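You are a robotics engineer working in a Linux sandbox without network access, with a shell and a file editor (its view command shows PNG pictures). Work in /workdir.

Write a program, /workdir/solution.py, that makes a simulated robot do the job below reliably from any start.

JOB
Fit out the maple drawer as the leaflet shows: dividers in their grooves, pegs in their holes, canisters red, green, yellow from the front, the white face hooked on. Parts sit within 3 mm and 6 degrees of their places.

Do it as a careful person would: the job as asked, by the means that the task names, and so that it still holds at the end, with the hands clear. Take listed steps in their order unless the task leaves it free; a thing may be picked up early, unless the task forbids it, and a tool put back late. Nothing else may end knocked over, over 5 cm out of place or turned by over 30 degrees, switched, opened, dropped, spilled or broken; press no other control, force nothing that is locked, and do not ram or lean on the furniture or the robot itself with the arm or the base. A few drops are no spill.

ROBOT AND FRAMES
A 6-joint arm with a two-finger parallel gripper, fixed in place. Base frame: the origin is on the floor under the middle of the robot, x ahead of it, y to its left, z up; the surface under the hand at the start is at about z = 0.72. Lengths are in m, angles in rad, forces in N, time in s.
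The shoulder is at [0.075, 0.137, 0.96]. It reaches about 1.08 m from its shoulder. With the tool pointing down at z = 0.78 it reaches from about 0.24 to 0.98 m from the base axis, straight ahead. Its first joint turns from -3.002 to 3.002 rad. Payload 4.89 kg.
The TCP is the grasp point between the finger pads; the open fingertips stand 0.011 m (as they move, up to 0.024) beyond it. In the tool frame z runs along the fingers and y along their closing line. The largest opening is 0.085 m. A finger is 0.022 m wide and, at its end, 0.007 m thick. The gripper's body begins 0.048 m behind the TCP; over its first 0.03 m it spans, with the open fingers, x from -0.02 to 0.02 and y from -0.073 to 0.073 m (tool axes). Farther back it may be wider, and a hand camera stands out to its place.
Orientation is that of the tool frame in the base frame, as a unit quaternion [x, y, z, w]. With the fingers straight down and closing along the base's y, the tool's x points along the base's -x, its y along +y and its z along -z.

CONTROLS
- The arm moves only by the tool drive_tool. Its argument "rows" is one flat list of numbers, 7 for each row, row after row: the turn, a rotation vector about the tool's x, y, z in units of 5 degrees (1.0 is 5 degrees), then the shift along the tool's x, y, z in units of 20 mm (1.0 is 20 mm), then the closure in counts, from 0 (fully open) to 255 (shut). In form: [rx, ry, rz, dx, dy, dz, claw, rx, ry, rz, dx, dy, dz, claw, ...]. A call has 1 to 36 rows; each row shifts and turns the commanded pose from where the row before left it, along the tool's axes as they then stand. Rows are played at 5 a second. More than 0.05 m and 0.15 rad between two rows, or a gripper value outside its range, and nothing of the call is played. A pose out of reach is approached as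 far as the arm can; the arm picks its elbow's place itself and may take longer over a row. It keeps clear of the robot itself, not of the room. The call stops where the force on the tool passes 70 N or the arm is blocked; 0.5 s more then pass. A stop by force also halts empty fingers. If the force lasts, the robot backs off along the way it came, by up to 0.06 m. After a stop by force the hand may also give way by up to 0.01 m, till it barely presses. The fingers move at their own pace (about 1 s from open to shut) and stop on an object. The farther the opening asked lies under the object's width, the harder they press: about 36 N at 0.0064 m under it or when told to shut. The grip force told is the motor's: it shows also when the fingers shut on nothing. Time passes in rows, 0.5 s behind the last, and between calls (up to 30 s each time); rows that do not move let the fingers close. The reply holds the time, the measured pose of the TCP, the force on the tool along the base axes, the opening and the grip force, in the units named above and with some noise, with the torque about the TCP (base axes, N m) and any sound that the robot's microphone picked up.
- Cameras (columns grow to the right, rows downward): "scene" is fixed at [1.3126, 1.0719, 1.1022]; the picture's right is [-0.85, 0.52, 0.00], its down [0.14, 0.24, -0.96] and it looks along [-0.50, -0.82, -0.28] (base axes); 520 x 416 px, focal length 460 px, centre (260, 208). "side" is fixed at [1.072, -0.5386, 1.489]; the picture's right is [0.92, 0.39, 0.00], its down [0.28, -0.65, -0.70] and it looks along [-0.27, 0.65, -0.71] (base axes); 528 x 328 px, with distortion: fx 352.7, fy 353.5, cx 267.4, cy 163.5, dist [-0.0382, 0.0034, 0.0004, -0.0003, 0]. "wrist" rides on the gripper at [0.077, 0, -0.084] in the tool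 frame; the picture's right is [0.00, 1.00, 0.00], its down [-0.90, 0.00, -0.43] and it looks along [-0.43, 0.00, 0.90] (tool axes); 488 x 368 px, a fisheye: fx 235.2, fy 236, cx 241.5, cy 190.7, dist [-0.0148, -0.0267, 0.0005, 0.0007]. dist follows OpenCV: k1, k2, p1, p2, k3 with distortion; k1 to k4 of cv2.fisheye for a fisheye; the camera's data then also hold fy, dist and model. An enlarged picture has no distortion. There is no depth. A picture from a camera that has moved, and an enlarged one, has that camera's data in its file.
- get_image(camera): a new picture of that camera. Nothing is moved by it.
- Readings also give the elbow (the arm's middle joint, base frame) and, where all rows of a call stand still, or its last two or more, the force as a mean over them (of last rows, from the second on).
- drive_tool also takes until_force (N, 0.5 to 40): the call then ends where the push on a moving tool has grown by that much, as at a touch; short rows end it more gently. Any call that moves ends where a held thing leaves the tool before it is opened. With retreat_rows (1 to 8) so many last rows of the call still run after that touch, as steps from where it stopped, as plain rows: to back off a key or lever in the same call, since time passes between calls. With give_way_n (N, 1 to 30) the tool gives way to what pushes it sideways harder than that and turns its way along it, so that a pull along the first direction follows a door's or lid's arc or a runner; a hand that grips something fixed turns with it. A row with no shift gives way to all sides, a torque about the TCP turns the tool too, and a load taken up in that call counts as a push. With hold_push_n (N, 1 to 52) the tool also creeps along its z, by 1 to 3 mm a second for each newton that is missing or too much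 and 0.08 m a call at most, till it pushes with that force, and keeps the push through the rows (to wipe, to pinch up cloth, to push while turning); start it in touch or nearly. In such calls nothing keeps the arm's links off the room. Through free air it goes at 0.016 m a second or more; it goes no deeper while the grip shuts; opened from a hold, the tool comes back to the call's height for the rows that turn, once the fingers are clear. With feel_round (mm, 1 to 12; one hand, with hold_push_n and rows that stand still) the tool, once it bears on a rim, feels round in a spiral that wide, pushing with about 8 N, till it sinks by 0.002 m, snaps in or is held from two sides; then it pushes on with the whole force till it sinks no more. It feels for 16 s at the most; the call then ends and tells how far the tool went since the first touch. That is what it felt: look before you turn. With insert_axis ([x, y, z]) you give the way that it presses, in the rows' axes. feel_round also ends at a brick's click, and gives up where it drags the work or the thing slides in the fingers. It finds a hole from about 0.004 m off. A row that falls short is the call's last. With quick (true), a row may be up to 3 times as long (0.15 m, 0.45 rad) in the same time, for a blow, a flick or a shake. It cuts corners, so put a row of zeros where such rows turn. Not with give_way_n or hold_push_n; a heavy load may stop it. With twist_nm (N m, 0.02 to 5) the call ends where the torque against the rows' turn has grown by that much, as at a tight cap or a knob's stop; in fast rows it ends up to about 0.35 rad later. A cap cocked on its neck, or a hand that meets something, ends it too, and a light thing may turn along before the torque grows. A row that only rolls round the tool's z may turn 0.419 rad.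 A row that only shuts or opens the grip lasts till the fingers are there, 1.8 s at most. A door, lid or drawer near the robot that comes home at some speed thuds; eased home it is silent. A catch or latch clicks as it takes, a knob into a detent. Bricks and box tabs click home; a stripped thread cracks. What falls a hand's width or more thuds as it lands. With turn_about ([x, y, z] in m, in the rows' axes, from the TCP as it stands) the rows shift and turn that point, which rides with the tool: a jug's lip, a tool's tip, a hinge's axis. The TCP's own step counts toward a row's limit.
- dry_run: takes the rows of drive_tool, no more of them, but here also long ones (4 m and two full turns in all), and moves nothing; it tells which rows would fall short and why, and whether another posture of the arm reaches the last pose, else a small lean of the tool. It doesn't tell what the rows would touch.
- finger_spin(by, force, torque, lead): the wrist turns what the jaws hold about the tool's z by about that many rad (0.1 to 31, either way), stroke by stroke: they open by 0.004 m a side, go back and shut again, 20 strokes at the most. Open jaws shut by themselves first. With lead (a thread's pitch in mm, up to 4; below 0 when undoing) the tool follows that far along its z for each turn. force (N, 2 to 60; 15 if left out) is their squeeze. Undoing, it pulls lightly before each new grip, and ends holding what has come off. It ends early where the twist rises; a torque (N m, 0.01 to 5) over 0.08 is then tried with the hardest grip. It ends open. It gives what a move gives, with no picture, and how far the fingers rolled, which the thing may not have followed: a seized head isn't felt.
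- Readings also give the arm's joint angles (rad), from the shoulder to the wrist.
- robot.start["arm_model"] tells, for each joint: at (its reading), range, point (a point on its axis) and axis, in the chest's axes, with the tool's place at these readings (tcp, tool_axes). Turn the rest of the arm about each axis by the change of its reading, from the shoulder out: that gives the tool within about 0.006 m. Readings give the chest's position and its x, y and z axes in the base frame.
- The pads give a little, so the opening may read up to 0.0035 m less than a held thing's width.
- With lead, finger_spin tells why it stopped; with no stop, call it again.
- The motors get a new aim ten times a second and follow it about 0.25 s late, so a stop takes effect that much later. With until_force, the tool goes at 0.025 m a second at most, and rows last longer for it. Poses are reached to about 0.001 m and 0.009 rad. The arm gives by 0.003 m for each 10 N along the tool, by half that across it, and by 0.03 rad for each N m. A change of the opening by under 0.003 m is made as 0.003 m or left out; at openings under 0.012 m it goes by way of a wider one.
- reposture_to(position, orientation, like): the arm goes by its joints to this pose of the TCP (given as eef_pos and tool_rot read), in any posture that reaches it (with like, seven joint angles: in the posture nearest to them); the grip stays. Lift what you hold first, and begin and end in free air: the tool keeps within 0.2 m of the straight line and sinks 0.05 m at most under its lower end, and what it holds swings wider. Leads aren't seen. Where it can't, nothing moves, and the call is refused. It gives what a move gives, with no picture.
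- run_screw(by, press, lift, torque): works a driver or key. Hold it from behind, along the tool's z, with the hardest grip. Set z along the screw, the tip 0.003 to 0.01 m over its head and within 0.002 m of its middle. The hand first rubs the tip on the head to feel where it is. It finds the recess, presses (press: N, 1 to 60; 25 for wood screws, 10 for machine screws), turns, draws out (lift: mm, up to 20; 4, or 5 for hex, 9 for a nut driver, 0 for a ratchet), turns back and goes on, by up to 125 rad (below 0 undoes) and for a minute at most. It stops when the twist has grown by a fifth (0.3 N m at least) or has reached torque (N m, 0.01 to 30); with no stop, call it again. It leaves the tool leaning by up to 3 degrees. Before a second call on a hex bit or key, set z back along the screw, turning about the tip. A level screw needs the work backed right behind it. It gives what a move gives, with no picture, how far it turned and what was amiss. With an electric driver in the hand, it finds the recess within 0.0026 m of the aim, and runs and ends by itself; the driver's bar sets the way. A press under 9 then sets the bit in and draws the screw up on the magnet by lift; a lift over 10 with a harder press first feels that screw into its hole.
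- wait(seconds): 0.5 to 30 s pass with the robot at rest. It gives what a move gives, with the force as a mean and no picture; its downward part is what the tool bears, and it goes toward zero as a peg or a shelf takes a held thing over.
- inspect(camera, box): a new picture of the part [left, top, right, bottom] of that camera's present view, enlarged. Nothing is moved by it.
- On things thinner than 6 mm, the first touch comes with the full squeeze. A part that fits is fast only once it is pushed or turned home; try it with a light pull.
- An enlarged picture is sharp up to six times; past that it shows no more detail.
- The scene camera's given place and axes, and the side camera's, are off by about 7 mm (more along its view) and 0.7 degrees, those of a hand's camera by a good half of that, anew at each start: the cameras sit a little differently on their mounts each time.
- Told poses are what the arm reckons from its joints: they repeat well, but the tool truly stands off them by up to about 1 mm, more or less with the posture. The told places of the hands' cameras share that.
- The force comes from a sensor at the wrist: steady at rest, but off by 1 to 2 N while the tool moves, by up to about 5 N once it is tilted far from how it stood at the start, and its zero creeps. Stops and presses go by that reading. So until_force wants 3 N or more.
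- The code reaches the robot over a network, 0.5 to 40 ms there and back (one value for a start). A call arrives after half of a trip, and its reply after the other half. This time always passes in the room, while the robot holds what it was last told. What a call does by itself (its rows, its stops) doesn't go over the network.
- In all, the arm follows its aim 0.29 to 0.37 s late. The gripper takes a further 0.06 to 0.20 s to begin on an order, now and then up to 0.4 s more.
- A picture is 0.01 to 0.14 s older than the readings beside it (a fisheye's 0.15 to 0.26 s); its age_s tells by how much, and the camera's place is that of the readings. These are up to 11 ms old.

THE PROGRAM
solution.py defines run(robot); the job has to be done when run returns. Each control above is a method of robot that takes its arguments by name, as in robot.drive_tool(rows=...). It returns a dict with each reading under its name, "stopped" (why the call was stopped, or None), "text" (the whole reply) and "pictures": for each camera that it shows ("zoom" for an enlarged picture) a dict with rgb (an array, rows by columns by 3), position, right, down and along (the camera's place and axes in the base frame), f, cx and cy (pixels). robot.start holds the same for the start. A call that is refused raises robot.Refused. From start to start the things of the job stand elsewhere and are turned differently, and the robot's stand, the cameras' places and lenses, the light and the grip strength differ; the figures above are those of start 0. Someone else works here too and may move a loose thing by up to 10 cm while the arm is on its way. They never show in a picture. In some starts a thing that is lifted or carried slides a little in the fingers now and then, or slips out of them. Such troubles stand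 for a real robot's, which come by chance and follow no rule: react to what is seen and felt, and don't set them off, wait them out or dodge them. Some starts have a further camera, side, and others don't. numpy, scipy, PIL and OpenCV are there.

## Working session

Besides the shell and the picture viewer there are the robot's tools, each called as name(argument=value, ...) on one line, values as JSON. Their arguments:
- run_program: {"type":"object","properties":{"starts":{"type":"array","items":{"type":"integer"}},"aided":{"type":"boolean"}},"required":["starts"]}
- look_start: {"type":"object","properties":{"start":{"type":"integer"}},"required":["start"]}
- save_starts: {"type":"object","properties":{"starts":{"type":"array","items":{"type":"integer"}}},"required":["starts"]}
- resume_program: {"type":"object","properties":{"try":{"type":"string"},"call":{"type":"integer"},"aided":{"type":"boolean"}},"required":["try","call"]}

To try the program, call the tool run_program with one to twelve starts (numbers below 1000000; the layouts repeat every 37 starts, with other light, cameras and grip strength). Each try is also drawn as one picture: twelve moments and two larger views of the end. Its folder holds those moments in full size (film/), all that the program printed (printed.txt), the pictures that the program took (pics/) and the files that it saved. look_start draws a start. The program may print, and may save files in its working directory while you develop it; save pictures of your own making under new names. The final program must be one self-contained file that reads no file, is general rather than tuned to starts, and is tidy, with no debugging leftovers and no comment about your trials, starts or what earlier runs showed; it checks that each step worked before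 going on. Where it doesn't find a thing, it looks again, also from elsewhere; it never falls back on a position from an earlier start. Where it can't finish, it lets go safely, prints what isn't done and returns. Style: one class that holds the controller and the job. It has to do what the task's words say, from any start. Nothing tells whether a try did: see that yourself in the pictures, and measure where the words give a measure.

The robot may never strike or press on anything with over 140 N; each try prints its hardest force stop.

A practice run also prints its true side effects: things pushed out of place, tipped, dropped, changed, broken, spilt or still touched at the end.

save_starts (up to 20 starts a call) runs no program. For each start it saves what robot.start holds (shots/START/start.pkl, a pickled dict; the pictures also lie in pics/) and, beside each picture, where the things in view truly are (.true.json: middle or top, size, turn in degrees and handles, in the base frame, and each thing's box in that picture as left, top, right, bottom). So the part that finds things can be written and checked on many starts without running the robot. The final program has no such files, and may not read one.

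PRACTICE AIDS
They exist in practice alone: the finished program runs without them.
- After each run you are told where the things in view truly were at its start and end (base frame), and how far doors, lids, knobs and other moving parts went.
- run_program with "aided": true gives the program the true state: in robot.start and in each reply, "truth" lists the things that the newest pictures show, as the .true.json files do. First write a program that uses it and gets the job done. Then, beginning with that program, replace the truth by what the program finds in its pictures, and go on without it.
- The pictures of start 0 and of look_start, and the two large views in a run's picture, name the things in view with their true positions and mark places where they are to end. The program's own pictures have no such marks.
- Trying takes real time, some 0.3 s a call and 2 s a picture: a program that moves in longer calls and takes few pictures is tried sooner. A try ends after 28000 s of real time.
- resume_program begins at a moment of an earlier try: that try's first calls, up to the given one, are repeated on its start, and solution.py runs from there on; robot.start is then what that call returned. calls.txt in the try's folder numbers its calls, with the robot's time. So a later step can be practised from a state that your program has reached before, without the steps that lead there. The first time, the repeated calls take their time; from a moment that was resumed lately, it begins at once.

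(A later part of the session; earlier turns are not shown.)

```bash
cd /workdir && sed -n 1,420p src/b_class.py
```

```text
class DrawerFitter:
    """The robot's controller and the job."""

    LEAFLET_BOXES = ((((-2, -210, 0), (3, 210, 303)), frame(94, 0, 0, pitch=-30.4)),
                     (((-96, -170, 0), (60, 170, 4)), frame()),
                     (((-96, -115, 0), (-20, 115, 170)), frame()))
    DRAWER_BOXES = (((-112, -162, 0), (-100, 162, RIM)), ((100, -162, 0), (112, 162, RIM)),
                    ((-112, -162, 0), (112, -150, RIM)), ((-112, 150, 0), (112, 162, RIM)),
                    ((-100, -150, 0), (100, 42, FLOOR)), ((-100, 42, 0), (100, 150, BOARD)))
    HOLDER_BOXES = {"divider": (((-52, -96, 0), (52, 96, 6)), ((-52, -96, 0), (-39, 96, 20)), ((39, -96, 0), (52, 96, 20))),
                    "peg": (((-40, -78, 0), (40, 78, 16)),),
                    "face": (((-120, -30, -6), (120, 36, 20)),)}
    TABLE_BOX = ((-2000, -2000, -100), (2000, 2000, 0))

    def __init__(self, robot):
        self.robot = robot
        start = robot.start
        self.read(start)
        self.claw = 0.0
        chest = rigid(1000 * np.array(start["chest position"]), np.array(start["chest axes"]).T)
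        arm = start["arm_model"]
        self.base = carried(chest, 1000 * np.array(arm["point"][0]))
        self.fisheye = start["pictures"]["wrist"]
        tool = rigid(self.tool[:3, 3], chest[:3, :3] @ np.array(arm["tool_axes"]).T)
        self.mount = inv(tool) @ self.camera_pose(self.fisheye)
        self.aim, self.readings = tool, 1
        self.lens = np.eye(4)
        self.drawer = self.leaflet = self.leaflet_home = None
        self.drawer_model, self.leaflet_model = drawer_shape(), leaflet_shape()
        self.holders = {}
        self.held = self.grasp = self.rest = None
        self.skews, self.ground = [], []
        self.list_parts()

    def list_parts(self):
        """The parts in the leaflet's order.

        A part's place is its pose in the drawer, its slot the one in its holder,
        and its ledge one in which it can stand on the drawer's rim. Its twins are
        the turns that leave it the same, and its trail the poses it was last known in.
        """
        def part(name, kind, model, size, place, slot=None, ledge=None):
            body = ((-size[0] / 2, -size[1] / 2, 0), (size[0] / 2, size[1] / 2, size[2]))
            twins = [frame(yaw=yaw) for yaw in range(0, 360, {"peg": 30, "face": 360}.get(kind, 180))]
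            if not len(model.telltales):
                twins += [twin @ frame(z=size[2], roll=180) for twin in twins]
            return SimpleNamespace(name=name, kind=kind, model=model, size=size, body=body, twins=twins, place=place,
                                   slot=slot, ledge=ledge, pose=None, trail=[], done=False)

        def divider(name, length, notches, place, slot):
            ledge = frame(0, -156, RIM) if length > 200 else frame(-106, -85, RIM, 90)
            return part(name, "divider", divider_shape(length, notches), (length, 8, 45), place,
                        frame(0, 80 - 40 * slot, 6), ledge)

        notches = [(x, 45) for x in SHORT_GROOVES]
        self.dividers = [
            divider("long notched divider", 207, notches, frame(0, LONG_GROOVES[0], FLOOR), 1),
            divider("first plain divider", 207, [], frame(0, LONG_GROOVES[1], FLOOR), 0),
            divider("second plain divider", 207, [], frame(0, LONG_GROOVES[2], FLOOR), 2),
            divider("back short divider", 122, [(0, 0)], frame(SHORT_GROOVES[0], -92.45, FLOOR, 90), 3),
            divider("front short divider", 122, [(0, 0)], frame(SHORT_GROOVES[1], -92.45, FLOOR, 90), 4)]
        slots = [frame(x, y, 5.2) for x, y in product((-24, 24), (55, 0, -55))]
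        self.pegs = [part(f"peg {number}", "peg", peg_shape(), (16, 16, 66), frame(x, y, BOARD - 11), slot)
                     for number, ((x, y), slot) in enumerate(zip(HOLES[::-1], slots), 1)]
        self.canisters = [part(f"{colour} canister", "canister", canister_shape(colour), (64, 52, 68),
                               frame(x, sum(LONG_GROOVES[1:]) / 2, FLOOR))
                          for colour, x in CANISTER_PLACES.items()]
        self.face = part("white face", "face", face_shape(), (340, 18, 90), frame(121.3, 0, 2.5, -90),
                         ledge=frame(34, 0, RIM, -90))
        self.parts = self.dividers + self.pegs + self.canisters + [self.face]

    # ---------------------------------------------------------------- moving

    def read(self, reply):
        self.tool = rigid(1000 * np.array(reply["eef_pos"]), Rotation.from_quat(reply["tool_rot"]).as_matrix())
        self.force = np.array(reply.get("mean force", reply["contact_force"]))
        self.torque = np.array(reply["torque"])
        self.opening = 1000 * reply["gripper_width"]
        self.stopped = reply["stopped"]

    def play(self, rows, **options):
        """Plays rows. Tells whether they ran to their end, and raises if the held thing is gone."""
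        for first in range(0, len(rows), 36):
            flat = [float(value) for row in rows[first:first + 36] for value in row]
            self.read(self.robot.drive_tool(rows=flat, **options))
            if self.stopped:
                self.aim, self.readings = self.tool, 0
            if self.held and ("left the tool" in (self.stopped or "") or self.opening < 4):
                part = self.held
                part.trail.append(self.pose_of(part))
                self.held = part.pose = None
                raise RuntimeError(f"the {part.name} slipped out of the fingers")
            if self.stopped:
                return False
        return True

    def drive(self, poses, pace=42.0, still=0, **options):
        """Moves through the poses in straight lines, by at most pace mm a row."""
        rows = []
        for pose in poses:
            distance, angle = apart(self.aim, pose)
            for step in between(self.aim, pose, max(1, int(np.ceil(max(distance / pace, angle / 7.5))))):
                change, self.aim = inv(self.aim) @ step, step
                turn = Rotation.from_matrix(change[:3, :3]).as_rotvec(degrees=True)
                rows.append([*turn / 5, *change[:3, 3] / 20, self.claw])
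        return self.play(rows + [[0] * 6 + [self.claw]] * still, **options)

    def glide(self, poses, pace=42.0):
        """Moves to a pose in free air, where the readings tell what pose the arm is aiming at."""
        if not self.drive(poses, pace, still=2):
            raise RuntimeError(f"the arm was stopped on its way ({self.stopped})")
        distance, angle = apart(self.aim, self.tool)
        self.readings = 1 if distance > 2 or angle > 1 else min(self.readings + 1, 5)
        self.aim = between(self.aim, self.tool, self.readings)[0]

    def press(self, force, rows, **options):
        """Pushes along the fingers with that force."""
        finished = self.drive([], still=rows, hold_push_n=force, **options)
        if finished:
            self.aim = self.aim @ frame(z=(inv(self.aim) @ self.tool)[2, 3] + 0.45 * force)
        return finished

    def aim_fingers(self, opening):
        self.claw = float(np.clip((85.3 - opening) / 0.335, 0, 255))

    def set_fingers(self, opening):
        self.aim_fingers(opening)
        self.play([[0] * 6 + [self.claw]])

    def things(self, but=None):
        """What is known to stand on the table besides the leaflet, as (box, pose)."""
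        return self.loose_things(but) + self.fixtures()

    def loose_things(self, but):
        return [(part.body, part.pose) for part in self.parts
                if part.pose is not None and part is not self.held and part is not but]

    def fixtures(self):
        found = [(box, pose) for kind, pose in self.holders.items() for box in self.HOLDER_BOXES[kind]]
        return found + [(box, self.drawer) for box in self.DRAWER_BOXES if self.drawer is not None]

    def obstacles(self, but=None):
        return self.things(but) + self.leaflet_obstacles() + [(self.TABLE_BOX, frame(z=TABLE))]

    def leaflet_obstacles(self):
        if self.leaflet is None:
            return []
        return [(box, self.leaflet @ pose) for box, pose in self.LEAFLET_BOXES]

    def load(self):
        return moved_beads(inv(self.grasp), box_beads(self.held.body))

    def hand(self):
        """The hand and what it holds, as spheres in the tool frame."""
        if self.held:
            return np.r_[hand_beads(self.opening + 4), self.load()]
        return np.r_[hand_beads(85.3 - 0.335 * self.claw), hand_beads(self.opening)]

    def room(self, tool, hand, obstacles):
        """How much room the hand and the arm have at a pose, in mm; far below zero out of reach."""
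        arm = arm_beads(self.base, tool)
        if arm is None:
            return -1000.0
        low = arm[arm[:, 2] - arm[:, 3] < TABLE + 140] + (0, 0, 0, 12)
        return min(gap(arm, self.leaflet_obstacles()) - 8, gap(np.r_[moved_beads(tool, hand), low], obstacles))

    def bearing(self, pose):
        return float(np.degrees(np.arctan2(*(pose[:3, 3] - self.base)[1::-1])))

    def within_reach(self, pose):
        """The pose, drawn toward the robot as far as the arm needs it."""
        inward = np.r_[self.base[:2] - pose[:2, 3], 0]
        for distance in range(0, 400, 10):
            nearer = shifted(pose, *distance * inward / np.linalg.norm(inward))
            arm = arm_beads(self.base, nearer)
            if arm is not None and gap(arm, self.leaflet_obstacles()) > 25:
                return nearer
        return pose

    def route(self, start, goal):
        """Poses that lead from start to goal, clear of everything; None if none are found.

        Where it can, it leaves room for the held thing to sag in the fingers.
        """
        hand, obstacles = self.hand(), self.obstacles()
        needed = min(10.0, self.room(start, hand, obstacles) - 1, self.room(goal, hand, obstacles) - 1)

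        def raised(pose, height):
            return self.within_reach(shifted(pose, z=max(height - pose[2, 3], 0)))

        def is_clear(poses, sag):
            for one, other in zip([start] + poses, poses):
                distance, angle = apart(one, other)
                for step in between(one, other, int(max(distance / 12, angle / 4)) + 1):
                    under_way = sag and min(np.hypot(*(step - end)[:2, 3]) for end in (start, goal)) > 15
                    if under_way and gap(moved_beads(shifted(step, z=-sag), load), obstacles) < 0:
                        return False
                    if self.room(step, hand, obstacles) < needed:
                        return False
            return True

        def options():
            yield [goal]
            lowest = min(start[2, 3], goal[2, 3])
            for height in lowest + np.array([25, 45, 65, 90, 115, 145, 190, 280]):
                first, last = raised(start, height), raised(goal, height)
                yield from ([first, goal], [last, goal], [first, last, goal])
            hub = frame(*(start if self.drawer is None else self.drawer)[:2, 3]) @ DOWN
            for height in (930, 1000, 1100):
                yield [raised(start, height), raised(hub, height), raised(goal, height), goal]

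        if arm_beads(self.base, goal) is None:
            return None
        needed, sags = max(needed, -5.0), [0]
        if self.held:
            load = self.load()
            sags.insert(0, 22 + 2.2 * abs(self.grasp[0, 3]) * (self.held.kind == "divider"))
        return next((poses for sag in sags for poses in options() if is_clear(poses, sag)), None)

    def travel(self, goal):
        path = self.route(self.aim, goal)
        if path is None:
            raise RuntimeError("there is no clear way for the arm")
        self.glide(path)

    # --------------------------------------------------------------- looking

    @staticmethod
    def camera_pose(picture):
        axes = np.column_stack([picture["right"], picture["down"], picture["along"]])
        return rigid(1000 * np.array(picture["position"]), axes)

    def look(self, points):
        """An enlarged picture from the wrist that takes in these points."""
        eye = self.fisheye
        centre, size = np.array([eye["cx"], eye["cy"]]), np.array(eye["rgb"].shape[1::-1])
        angles = np.linspace(1e-6, 1.4, 300)
        radii = eye["f"] * angles * (1 + eye["dist"][0] * angles ** 2 + eye["dist"][1] * angles ** 4)

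        def bent(flat, source, target):
            length = np.linalg.norm(flat, axis=1, keepdims=True) + 1e-9
            return flat / length * np.interp(length, source, target)

        seen = carried(inv(self.tool @ self.mount @ self.lens), points)
        flat = np.clip(seen[:, :2] / np.maximum(seen[:, 2:], 10), -1.5, 1.5)
        low, high = flat.min(0), flat.max(0)
        wanted = bent(np.array(corners((low, high))), np.tan(angles), radii) + centre
        first, last = np.sort(wanted, 0)[1:3]
        for margin in range(0, 200, 3):
            box = np.array([np.clip(first - margin, 0, size - 24), np.clip(last + margin, 24, size)]).round()
            shown = bent(np.array(corners(box)) - centre, radii, np.tan(angles))
            middle, half = (shown.min(0) + shown.max(0)) / 2, np.ptp(shown, axis=0).max() / 2
            if (box[1] - box[0] >= 24).all() and (middle - half <= low).all() and (middle + half >= high).all():
                break
        picture = self.robot.inspect(camera="wrist", box=[int(side) for side in box.ravel()])["pictures"]["zoom"]
        told = self.camera_pose(picture)
        self.tool = told @ inv(self.mount)
        return SimpleNamespace(
            image=cv2.GaussianBlur(picture["rgb"].astype(np.float32), (0, 0), 0.6), focal=picture["f"],
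            centre=np.array([picture["cx"], picture["cy"]]) - 0.5, told=told, camera=told @ self.lens,
            tool=self.tool, opening=self.opening + (5 if self.held and self.held.kind != "peg" else 0))

    def look_round(self, pose, x, y, z):
        """A picture of a box that stands on this pose."""
        return self.look(carried(pose, corners(((-x, -y, 0), (x, y, z)))))

    def look_at(self, part, pose, margin):
        return self.look(carried(pose, corners(np.add(part.body, [[-margin], [margin]]))))

    def viewpoint(self, target, distance, yaw, tilt):
        """The tool's pose that has the camera at that distance from a point, and the fingers out of the way."""
        eye = self.mount[:3, 3] + distance * np.array([-np.sin(0.22), 0, np.cos(0.22)])
        turned = frame(yaw=yaw, pitch=-tilt) @ DOWN
        return shifted(turned, *(np.asarray(target) - carried(turned, eye)))

    def view_from(self, target, distance, yaw=0.0, tilt=0.0):
        if not self.held:
            self.aim_fingers(85)
        self.travel(self.within_reach(self.viewpoint(target, distance, yaw, tilt)))

    def views_round(self, target, distance, look):
        """The pictures that look takes from the left of a point, from above it, from before it and from its right."""
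        self.aim_fingers(85)
        hand, obstacles = self.hand(), self.obstacles()
        pivot, views = frame(*target, yaw=self.bearing(frame(*target))), []
        for yaw, tilt in ((65, 14), (-10, -16), (-10, 14), (-85, 14)):
            poses = (pivot @ frame(pitch=-lean) @ self.viewpoint((0, 0, 0), distance + back, yaw, tilt)
                     for back in (0, 50, 120) for lean in (0, -6, 6, -12, 12, -18, 18, 24, 30))
            paths = (self.route(self.aim, pose) for pose in poses if self.room(pose, hand, obstacles) > 25)
            path = next(filter(None, islice(paths, 4)), None)
            if path:
                self.glide(path)
                views.append(look())
        if len(views) < 2:
            raise RuntimeError("the camera can't be brought there")
        return views

    def blockers(self, seen):
        """What may hide parts of the thing that is looked at."""
        found = []
        for part in self.parts:
            if part is not seen and (part.done or part is self.held):
                boxes = [part.body, *part.model.boxes]
                found.append((np.array(boxes) + [[-1.5], [1.5]], self.pose_of(part)))
        return found if seen is None else found + [(self.drawer_model.boxes, self.drawer)]

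    def pose_of(self, part):
        return self.tool @ inv(self.grasp) if part is self.held else part.pose

    # ------------------------------------------------------------- the survey

    def survey(self):
        """Finds the drawer and the leaflet, and with the drawer, how the camera sits on the wrist."""
        self.drive([shifted(self.aim, z=max(0, TABLE + 460 - self.aim[2, 3]))])
        for x, y in ((640, 150), (640, -150), (560, 400), (480, 100)):
            self.travel(frame(x, y, TABLE + 540, pitch=12) @ DOWN)
            below = frame(x + 110, y, TABLE)
            view = self.look_round(below, 300, 330, 0)
            score, pose = scan(view, self.drawer_model, below, 240, 180)[0]
            found = fit([view], self.drawer_model, pose, (10, 10, 10, 0.5, 0.5, 2), reaches=(6, 4, 2, 1))
            if found.quality > 0.65:
                break
        else:
            raise RuntimeError("the drawer was not found")
        self.drawer = frame(*pose[:2, 3], TABLE, heading(found.pose))
        views = [self.look_round(self.drawer, 130, 180, RIM)]
        self.leaflet = self.drawer @ frame(-330, -10)
        overview = self.look_at_leaflet()
        self.find_leaflet(overview)
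        middle, ahead = carried(self.drawer, (0, 0, RIM)), heading(self.drawer)
        for distance, yaw, tilt in ((250, 80, -6), (230, 0, -14), (250, -80, -6)):
            self.view_from(middle, distance, ahead + yaw, tilt)
            views.append(self.look_round(self.drawer, 116, 166, RIM))
        self.calibrate(views)
        overview.camera = overview.told @ self.lens
        if not self.find_leaflet(overview):
            self.search_leaflet()
        self.leaflet_home = self.leaflet
        self.ground += [carried(self.leaflet, (-60, 0, 0)), *carried(self.drawer, corners(self.DRAWER_BOXES[1]))]
        for part in (self.face, self.pegs[0], self.dividers[0]):
            self.locate(part)

    def calibrate(self, views):
        marks, seen = np.array(corners(((-100, -150, BOARD), (100, 150, RIM)))), []
        for view in views:
            pose = scan(view, self.drawer_model, self.drawer, 25, 3, count=1)[0][1]
            found = fit([view], self.drawer_model, pose, (8, 8, 8, 1, 1, 1), reaches=(8, 5, 3, 1.5, 0.7))
            if found.quality > 0.6:
                seen.append((view, carried(inv(view.camera) @ found.pose, marks)))
        if len(seen) < 3:
            raise RuntimeError("the drawer was not seen clearly")

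        def misses(values):
            drawer = carried(self.drawer @ frame(*values[:2], yaw=values[2]), marks)
            errors = [carried(view.told @ twist(values[3:]), points) - drawer for view, points in seen]
            return np.r_[np.ravel(errors), values[3:] / np.repeat([4, 0.007], 3)]

        values = least_squares(misses, np.zeros(9), x_scale=[1] * 6 + [0.002] * 3).x
        for view in views:
            view.camera = view.told @ twist(values[3:])
        found = fit([view for view, _ in seen], self.drawer_model, self.drawer @ frame(*values[:2], yaw=values[2]),
                    (3, 3, 0.3, 0.03, 0.03, 0.5), reaches=(2, 1, 0.5, 0.5), lens_spread=(2, 2, 2, 0.2, 0.2, 0.2))
        if found.quality < 0.6:
            raise RuntimeError("the views of the drawer don't agree")
        self.drawer, self.lens = found.pose, twist(values[3:]) @ found.lens

    def track_drawer(self):
        """Notes where the drawer shows from here: it is loose, and gives way to a push."""
        view = self.look(carried(self.tool, corners(((0, -115, 60), (150, 115, 60)))))
        found = fit([view], self.drawer_model, self.drawer, (2, 2, 0, 0, 0, 0.4), reaches=(3, 1.5, 0.7, 0.5),
                    blockers=self.blockers(None))
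        if found.quality < 0.6:
            self.search_drawer()
            raise RuntimeError("the drawer was not where it had been")
        self.note_drawer(found.pose)

    def search_drawer(self):
        def judge(view, found):
            fits = [fit([view], self.drawer_model, pose, (5, 5, 0, 0, 0, 2), reaches=(4, 2, 1, 0.5),
                        blockers=self.blockers(None)) for _, pose in found]
            best = max(fits, key=lambda item: item.quality)
            return best.pose if best.quality > 0.55 else None

        self.glide([self.within_reach(shifted(self.aim, z=60))])
        pose = self.search(self.drawer_model, self.drawer, 130, 45, judge)
        if pose is None:
            raise RuntimeError("the drawer was not found")
        self.note_drawer(pose)

    def note_drawer(self, pose):
        for part in self.parts:
            if part.done:
                part.pose = pose @ inv(self.drawer) @ part.pose
        self.drawer = pose

    def look_at_leaflet(self):
        outline = corners(((-150, -320, 0), (130, 320, 0))) + corners(((-110, -320, 265), (0, 320, 265)))
        return self.look(carried(self.leaflet, outline))

    def find_leaflet(self, view):
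        """Tells whether the leaflet shows clearly in this picture, and notes its likeliest pose."""
        options, spread = [], (10, 10, 0.3, 0.05, 0.05, 3)
        for _, pose in scan(view, self.leaflet_model, self.leaflet, 150, 25):
            pose = fit([view], self.leaflet_model, pose, spread, reaches=(8, 4)).pose
            pose = slide([view], self.leaflet_model, pose, 1, 90)
            options.append(fit([view], self.leaflet_model, pose, spread, reaches=(8, 4, 2)))
        best = max(options, key=lambda found: found.quality)
        if best.quality > 0.25:
            self.leaflet = levelled(best.pose)
        return best.quality > 0.5

    def search_leaflet(self):
        self.aim_fingers(85)
        for x, y in ((220, 0), (270, 70), (240, -70)):
            self.travel(self.within_reach(self.leaflet @ frame(x, y, 520, pitch=20) @ DOWN))
            if self.find_leaflet(self.look_at_leaflet()):
                return
        raise RuntimeError("the leaflet was not found")
```

```bash
cd /workdir && sed -n 420,780p src/b_class.py
```

```text
        raise RuntimeError("the leaflet was not found")

    # ------------------------------------------------------ finding the parts

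    def search(self, model, around, reach, turns, judge):
        """Looks for a thing near a pose, from one place after another, till judge accepts a find."""
        for distance, yaw, x, y in ((330, 0, 0, 0), (280, 50, 30, 60), (280, -50, -30, -60), (420, 0, -80, 0)):
            self.view_from(carried(around, (x, y, 60)), distance, self.bearing(around) + yaw)
            view = self.look_round(around, reach + 60, reach + 60, 0)
            found = judge(view, scan(view, model, around, reach, turns))
            if found is not None:
                return found
        return None

    def find_in_holder(self, part):
        """Finds the rack or the block by the parts that still stand in it."""
        parts = [other for other in self.parts if other.kind == part.kind and other.slot is not None]
        box = (x0, y0, _), (x1, y1, top) = self.HOLDER_BOXES[part.kind][0]
        edges = rectangle(x0, x1, y0, y1, top) if part.kind == "peg" else []
        model = joined([(other.model, other.slot) for other in parts], *edges)
        around = self.holders.get(part.kind, self.drawer @ frame(40 if part.kind == "divider" else -150, -350))
        pose = self.search(model, around, 130, 90, lambda _, found: found[0][1] if found[0][0] > 0.25 else None)
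        if pose is None:
            raise RuntimeError(f"the {part.name} was not found")
        self.holders[part.kind] = pose
        self.ground += list(carried(pose, corners(box)))
        for other in parts:
            other.pose = pose @ other.slot

    def measure(self, view, part, pose):
        """Fits a part that stands or lies about at that pose."""
        blockers, pivot = self.blockers(part), frame(*carried(pose, middle_of(part.model)))
        spread = (5, 5, 0.2, 0.05, 0.05, 0 if part.kind == "peg" and abs(pose[2, 2]) > 0.99 else 4)
        if part.kind in ("divider", "face"):
            pose = fit([view], part.model, pose, spread, (3, 1.5), blockers, pivot).pose
            pose = slide([view], part.model, pose, 0, 20, blockers)
        return fit([view], part.model, pose, spread, (3, 2, 1, 0.5), blockers, pivot)

    def find_loose(self, part):
        """Finds a canister or the face, and notes where the others of them stand."""
        def best_in(view, thing, found):
            if found[0][0] < 0.2:
                return None
            fits = [(score, self.measure(view, thing, pose)) for score, pose in found]
            score, best = max(fits, key=lambda item: item[0] * item[1].quality)
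            return best.pose if best.quality > 0.45 else None

        def stand(thing):
            return shifted(around, z=6 if thing is self.face else 0)

        def judge(view, found):
            for other in self.canisters + [self.face]:
                if other is not part and not other.done:
                    pose = best_in(view, other, scan(view, other.model, stand(other), 230, 90))
                    if pose is not None:
                        self.note(other, pose)
            if found[0][0] < 0.2:
                return None
            near = self.look_round(found[0][1], part.size[0] / 2 + 25, part.size[1] / 2 + 35, part.size[2])
            return best_in(near, part, scan(near, part.model, found[0][1], 25, 180 if part is self.face else 90))

        around = self.drawer @ frame(-40, 330)
        pose = self.search(part.model, stand(part), 230, 90, judge)
        if pose is None:
            raise RuntimeError(f"the {part.name} was not found")
        self.note(part, pose)

    def note(self, part, pose):
        part.pose = levelled(pose)
        self.ground.append(pose[:3, 3])
        if part is self.face:
            self.holders["face"] = part.pose

    def surroundings(self, part, wide=False):
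        """What lies round a part that has strayed: plain surfaces, and things that may have its colour."""
        low, high = np.min(self.ground, 0)[:2] - 30, np.max(self.ground, 0)[:2] + 30
        table = self.TABLE_BOX if wide else ((*low, -100), (*high, 0))
        return self.fixtures() + [(table, frame(z=TABLE))], self.loose_things(part) + self.leaflet_obstacles()

    def find_strayed(self, part):
        """Finds a part that fell, moved or didn't go in, however it lies."""
        self.drive([self.within_reach(shifted(self.aim, z=max(TABLE + 170 - self.aim[2, 3], 0)))])
        last, before = part.trail[-1][:2, 3], part.trail[-2:][0][:2, 3]
        back = (before - last) * min(1, 60 / (np.linalg.norm(before - last) + 1))
        seen = []
        for wide, middle in product((False, True), (last + back, before, self.drawer[:2, 3], part.trail[0][:2, 3])):
            if all(wide != other or np.linalg.norm(middle - place) > 90 for other, place in seen):
                seen.append((wide, middle))
                reach, around = 240 if wide else 170, frame(*middle, TABLE)
                views = self.views_round((*middle, TABLE + 30), reach + 130, lambda: self.look_round(around, reach, reach, 70))
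                guesses = part.trail[-2:] + [self.drawer @ part.place]
                found = hunt(views, part.model, middle, reach + 30, *self.surroundings(part, wide), guesses)
                if found[0][0] > 0.02 and self.study(part, found[0][1]):
                    return
        raise RuntimeError(f"the {part.name} was not found")

    def study(self, part, pose):
        """Looks from close by at what may be a part. Tells whether it is, and notes how it lies."""
        middle, (plain, others) = carried(pose, middle_of(part.model)), self.surroundings(part, wide=True)
        part.pose = pose
        try:
            views = self.views_round(middle, 170 + 0.4 * max(part.size), lambda: self.look_at(part, pose, 35))
        finally:
            part.pose = None
        score, pose = hunt(views, part.model, middle, 30, plain, others, [pose])[0]
        found = right_way_up(views, part.model, pose, as_blockers(plain + others))
        if score < 0.03 or found.quality < 0.4:
            return False
        part.pose, part.slot = found.pose, None
        if part.kind == "peg":
            part.pose = part.pose @ frame(yaw=np.degrees(np.arctan2(part.pose[2, 1], part.pose[2, 0])))
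        part.done = self.is_in_place(part)
        return True

    def is_in_place(self, part):
        offsets = [inv(self.drawer @ part.place) @ part.pose @ twin for twin in part.twins]
        return any(np.linalg.norm(offset[:3, 3]) < 2 and offset[2, 2] > 0.998
                   and (part.kind == "peg" or abs(heading(offset)) < 4) for offset in offsets)

    def lose(self, part):
        """Forgets where a part is, keeping that as a clue."""
        part.trail.append(part.pose)
        part.pose = None

    def locate(self, part):
        if len(part.trail) < 2:
            try:
                return self.find_loose(part) if part.slot is None else self.find_in_holder(part)
            except RuntimeError:
                if not part.trail:
                    raise
        return self.find_strayed(part)

    # ------------------------------------------------------- taking them up

    def grips(self, part, pose):
        """Ways to hold a part for putting it in."""
        top = part.size[2]
        if part.kind == "peg":
            return [hold(2 * rise, grip_at(0, top - 3 + rise), opening) for rise in (0, 7, 13) for opening in (32, 24)]
        if part.kind == "canister":
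            return [hold(abs(tilt), grip_at(-12 * np.sin(np.radians(tilt)), top + 0.5 + abs(tilt) / 5, tilt), 72)
                    for tilt in (0, 10, -10, 20, -20, 30, -30)]
        if part is self.face:
            return [hold(tilt, grip_at(-12 * np.sin(np.radians(tilt)), top + tilt / 5, tilt), 40) for tilt in (0, 5, 10)]
        offsets = (-22,) if part.size[0] < 200 else (0, -14) if len(part.model.telltales) else (0, -15, -30)
        found = [hold(tilt + (2 * rise - x) / 8,
                      grip_at(x - 12 * np.sin(np.radians(tilt)), top - 4 + rise + tilt / 4, tilt), 20)
                 for x, tilt, rise in product(offsets, (0, 5, 10, 15), (0, 5, 10, 14, 17))]
        if abs(pose[2, 1]) > 0.8:
            # Lying flat with its top edge free, it is taken from above the level and tips up as the fingers shut.
            found += [hold(30 + abs(lean - 28) / 2 - x / 8 - pivot / 4, grip_at(x, top + 7.5),
                           16 + 2 * (top - pivot) * np.sin(np.radians(lean)),
                           frame(z=pivot, roll=-lean * np.sign(pose[2, 1])) @ frame(z=-pivot))
                      for x, lean, pivot in product(offsets, (10, 20, 28, 35), (16.5, 8, 0))]
        return found

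    def pinches(self, part, pose):
        """Ways to get hold of a canister that stands too far off to be gripped for putting it in."""
        away = self.bearing(pose) - heading(pose)
        return [hold(abs(askew) + inset + turn / 9, grip_at(-inset, part.size[2] - 9, tilt, side) @ frame(yaw=turn),
                     85, frame(yaw=askew))
                for side, askew in product((0, 90), (0, 12, -12, 24, -24))
                if np.cos(np.radians(side + askew - away)) > 0.5
                for tilt, inset, turn in product((15, 25, 35, 43, 50), (0, 8, 15), (0, 180))]

    def holds(self, part, pose, rest):
        """Any ways to get hold of a part, however it lies, in which it can be left at rest on the table."""
        middle, half = middle_of(part.model), np.ptp(part.model.cloud, axis=0) / 2
        core = half - {"peg": 6, "canister": 5}.get(part.kind, 1)
        pad = np.array(lattice((-10, 10, 11), (0, 0, 1), (-36, 0, 19)))
        around = [(box, inv(pose) @ where) for box, where in self.obstacles(but=part)
                  if clearances(carried(pose, [middle]), [(box, where)])[0] < 260]
        if not self.needs_ledge(part, rest):
            around.append((self.TABLE_BOX, inv(rest)))
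        own = [(box, frame()) for box in (part.body, *part.model.boxes)]
        sides = [frame(yaw=yaw) for yaw in (0, 90, 180, 270)] + [frame(roll=90), frame(roll=-90)]
        for side, pitch in product(sides, range(0, 360, 15)):
            turned = frame(*middle) @ side @ frame(pitch=pitch)
            slants, (across, width, deep) = (slant(pose @ turned), slant(rest @ turned)), half @ abs(turned[:3, :3])
            if max(slants) > 68 or width > 35:
                continue
            for share, spare in product((0, 0.2, -0.2, 0.45, -0.45, 0.7, -0.7), (14, 7)):
                wide, shut, tip = hand_beads(2 * width + spare), hand_beads(2 * width), fingertip(2 * width)
                for_depth = turned @ frame(share * across, 0, -tip)
                depth = min(deep + 4, 20)
                while depth > -deep:
                    grasp = for_depth @ frame(z=depth)
                    lack = 2.1 - min(gap(moved_beads(grasp, np.r_[wide, shut]), around), gap(moved_beads(grasp, wide), own))
                    if lack <= 0:
                        touch = carried(grasp, pad + (0, 0, tip)) - middle
                        touch = touch[(abs(touch) <= core).all(1)]
                        if len(touch) >= 8:
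                            cost = max(slants) / 4 + 300 / len(touch) + np.linalg.norm(touch.mean(0)) / 4 - spare / 2
                            yield hold(cost, grasp, 2 * width + spare)
                        break
                    depth -= lack + 0.3

    def choose(self, part, grips, goal):
        """The cheapest of the grips that leaves room where the part is taken, and for which there is a goal."""
        options, obstacles, body, best = [], self.obstacles(but=part), box_beads(part.body), None
        for pose in (part.pose @ twin for twin in part.twins):
            for option in grips(part, pose):
                tool = pose @ option.grip
                roll = abs((heading(tool @ DOWN) - self.bearing(tool) + 190) % 360 - 180)
                option.pose, option.cost = pose, option.cost + slant(tool) / 3 + (roll / 55) ** 3
                options += [option] * (slant(tool) < 72)
        sunk = min(gap(moved_beads(part.pose, body), obstacles), 0) - 2
        for option in sorted(options, key=lambda option: option.cost):
            if best and option.cost > best.cost:
                break
            hand, tool = hand_beads(option.opening), option.pose @ option.grip
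            poses = [tool, shifted(tool, z=16), *between(tool, hover_over(tool), 3)]
            if (any(self.room(pose, hand, obstacles) < 2 for pose in poses)
                    or gap(moved_beads(tool @ inv(option.grasp), body), obstacles) < sunk):
                continue
            option.cost += max(0, 35 - gap(arm_beads(self.base, tool), self.leaflet_obstacles())) / 2
            if (best is None or option.cost < best.cost) and goal(part, option.grasp) is not None:
                best = option
        return best

    def check_place(self, part):
        """Looks at a part from close by. Tells how far off it was thought to be, or None if it isn't there."""
        before, upright = part.pose, part.pose[2, 2] > 0.99
        if upright:
            view = self.look_round(before, part.size[0] / 2 + 14, part.size[1] / 2 + 14, part.size[2])
            guesses = [scan(view, part.model, before, 12, 0 if part.kind == "peg" else 6, count=1)[0][1], before]
        else:
            view, guesses = self.look_at(part, before, 14), [before]
        found = max((self.measure(view, part, pose) for pose in guesses), key=lambda item: item.quality)
        if found.quality < (0.3 if len(part.trail) > 1 else 0.5):
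            self.lose(part)
            return None
        part.pose = found.pose
        distance, angle = apart(before, part.pose)
        return max(distance, 1.5 * angle)

    def take(self, part, choice, rest=None):
        """Looks at a part from just above it and takes it, if it is where it was thought to be.

        rest is the pose on the table that it is meant for, if it isn't meant for its place.
        """
        part.pose = choice.pose
        self.aim_fingers(choice.opening)
        self.travel(hover_over(part.pose @ choice.grip))
        offset = self.check_place(part)
        if offset is None or offset > 6:
            return
        skew = frame(y=-np.median(self.skews or [0]))
        tool = part.pose @ choice.grip @ skew
        above = hover_over(tool)
        self.drive([above] + between(above, tool, 3)[:1])
        reached = self.drive([tool], pace=5, until_force=5)
        if not reached and apart(self.tool, tool)[0] < 3:
            reached = self.drive([self.aim @ frame(z=-1.5)], still=2)
        x, _, z = (inv(tool) @ self.tool)[:3, 3]
        width, widest = (abs(grip[:3, 1]) @ part.size for grip in (choice.grasp, choice.grip))
        if reached:
            self.set_fingers(0)
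        if not reached or not width - 3.5 < self.opening < (widest if part.kind == "canister" else width) + 1.5:
            self.set_fingers(choice.opening)
            self.drive([above])
            self.lose(part)
            return
        self.grasp = (choice.grasp if self.opening < width + 3 else choice.grip) @ skew @ frame(x, 0, z)
        self.held, self.rest, part.slot = part, rest, None
        part.trail.append(part.pose)
        lift = 20 if part.kind == "canister" else 35
        self.glide([shifted(self.aim, z=16), self.within_reach(shifted(self.aim, z=lift))], pace=22)

    # ------------------------------------- what lies badly or is out of reach

    def rests(self, part):
        """Poses on the table that bring a part nearer to standing upright, the best first."""
        def lying(**turn):
            pose = frame(**turn) @ frame(z=-part.size[2] / 2)
            return shifted(pose, z=-carried(pose, corners(part.body))[:, 2].min())

        if part.pose[2, 2] > 0.95:
            return [frame()]
        if part.ledge is not None:
            return [frame(), lying(roll=90), lying(roll=130)]
        return [frame(), lying(pitch=90), lying(roll=90)]

    @staticmethod
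    def needs_ledge(part, rest):
        """A board that lies flat can be taken by its top edge only where that juts out."""
        return part.ledge is not None and abs(rest[2, 1]) > 0.99

    def table_spots(self, part, here, grasp, rest):
        """Poses on the bare table, the nearest first."""
        around = self.things(but=part) + self.leaflet_obstacles()
        (x0, y0, _), (x1, y1, _) = np.min(self.ground, 0), np.max(self.ground, 0)
        points = np.array(lattice((x0, x1 - 60, 24), (y0, y1, 48), (TABLE + 10, TABLE + 10, 1)))
        radii = np.hypot(*(points - self.base)[:, :2].T)
        points = points[(radii > 430) & (radii < 885) & (clearances(points, around) > 45)]
        body = box_beads(np.add(part.body, ((-20, -28, 0), (20, 28, 0))))
        points = sorted(points, key=lambda point: np.hypot(*(point - here[:3, 3])[:2]))
        for turns, stride in (((0,), 1), ((45, -45, 90, -90, 135, -135), 5)):
            for x, y, _ in points[::stride]:
                swing = self.bearing(frame(x, y)) - self.bearing(here)
                for turn in (0, *np.add(turns, swing)):
                    spot = frame(x, y, TABLE, heading(here @ grasp) - heading(rest @ grasp) + turn) @ rest
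                    if gap(moved_beads(spot, body), around) > 0:
                        yield spot

    def spots(self, part, here, grasp, rest):
        """Poses in which a part that is held so can be left at rest and taken again, the nearest first."""
        if self.needs_ledge(part, rest):
            found = [self.drawer @ frame(yaw=yaw) @ frame(x, -156, RIM) @ rest for yaw in (0, 180) for x in (0, -30, 30)]
        else:
            found = self.table_spots(part, here, grasp, rest)
        obstacles, hand = self.obstacles(but=part), hand_beads(self.release_width(part, grasp))
        lean = twist(np.r_[0, 0, part.size[2], 0.6 * np.cross((0, 0, 1), rest[2, :3])])
        for spot in found:
            again = [shifted(spot @ lean @ grip_at(0, 0, yaw=yaw), z=15) for yaw in (0, 180)]
            if (all(self.room(tool, hand, obstacles) > 1 for tool in (spot @ grasp, hover_over(spot @ grasp)))
                    and any(self.room(tool, hand_beads(85), obstacles) > 4 for tool in again)):
                yield spot

    @staticmethod
    def release_width(part, grasp):
        return min(abs(grasp[:3, 1]) @ part.size + (33 if part.kind == "canister" else 16), 85)

    def free_spot(self, part, grasp, rest):
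        return next(self.spots(part, part.pose, grasp, rest), None)

    def set_down(self, part, rest):
        """Leaves the held part at rest, or else back where it was taken."""
        spots = self.spots(part, self.pose_of(part), self.grasp, rest)
        for spot in [*islice(spots, 0, 60, 1 if self.needs_ledge(part, rest) else 3), part.pose]:
            path = self.route(self.aim, shifted(spot @ self.grasp, z=20))
            if path:
                self.glide(path)
                self.drive([shifted(spot @ self.grasp, z=-3)], pace=3, until_force=4)
                self.let_go(part, spot, hover_over(self.aim), self.release_width(part, self.grasp))
                if abs(spot[2, :3]).max() < 0.99:
                    self.lose(part)
                return
        raise RuntimeError(f"there is no place to leave the {part.name}")

    def rearrange(self, part):
        """Takes up a part that can't be gripped for putting it in, to leave it where it is handier.

        The leaflet is moved aside first if the arm can't reach over it.
        """
        standing = part.kind == "canister" and part.pose[2, 2] > 0.99
        ways = [(self.pinches, frame())] if standing else []
        if len(part.trail) > 1 or not standing:
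            ways += [(partial(self.holds, rest=rest), rest) for rest in self.rests(part)]
        for grips, rest in ways:
            choice = self.choose(part, grips, partial(self.free_spot, rest=rest))
            if choice is not None:
                return self.take(part, choice, rest)
        if not standing:
            raise RuntimeError(f"there is no room to grip the {part.name}")
        return self.move_leaflet(self.leaflet_aside(part))

    def leaflet_path(self, goal):
        """The leaflet's way to a place: back, along the table, and forward. None if something is in it."""
        back = min(self.leaflet[0, 3], goal[0, 3])
```

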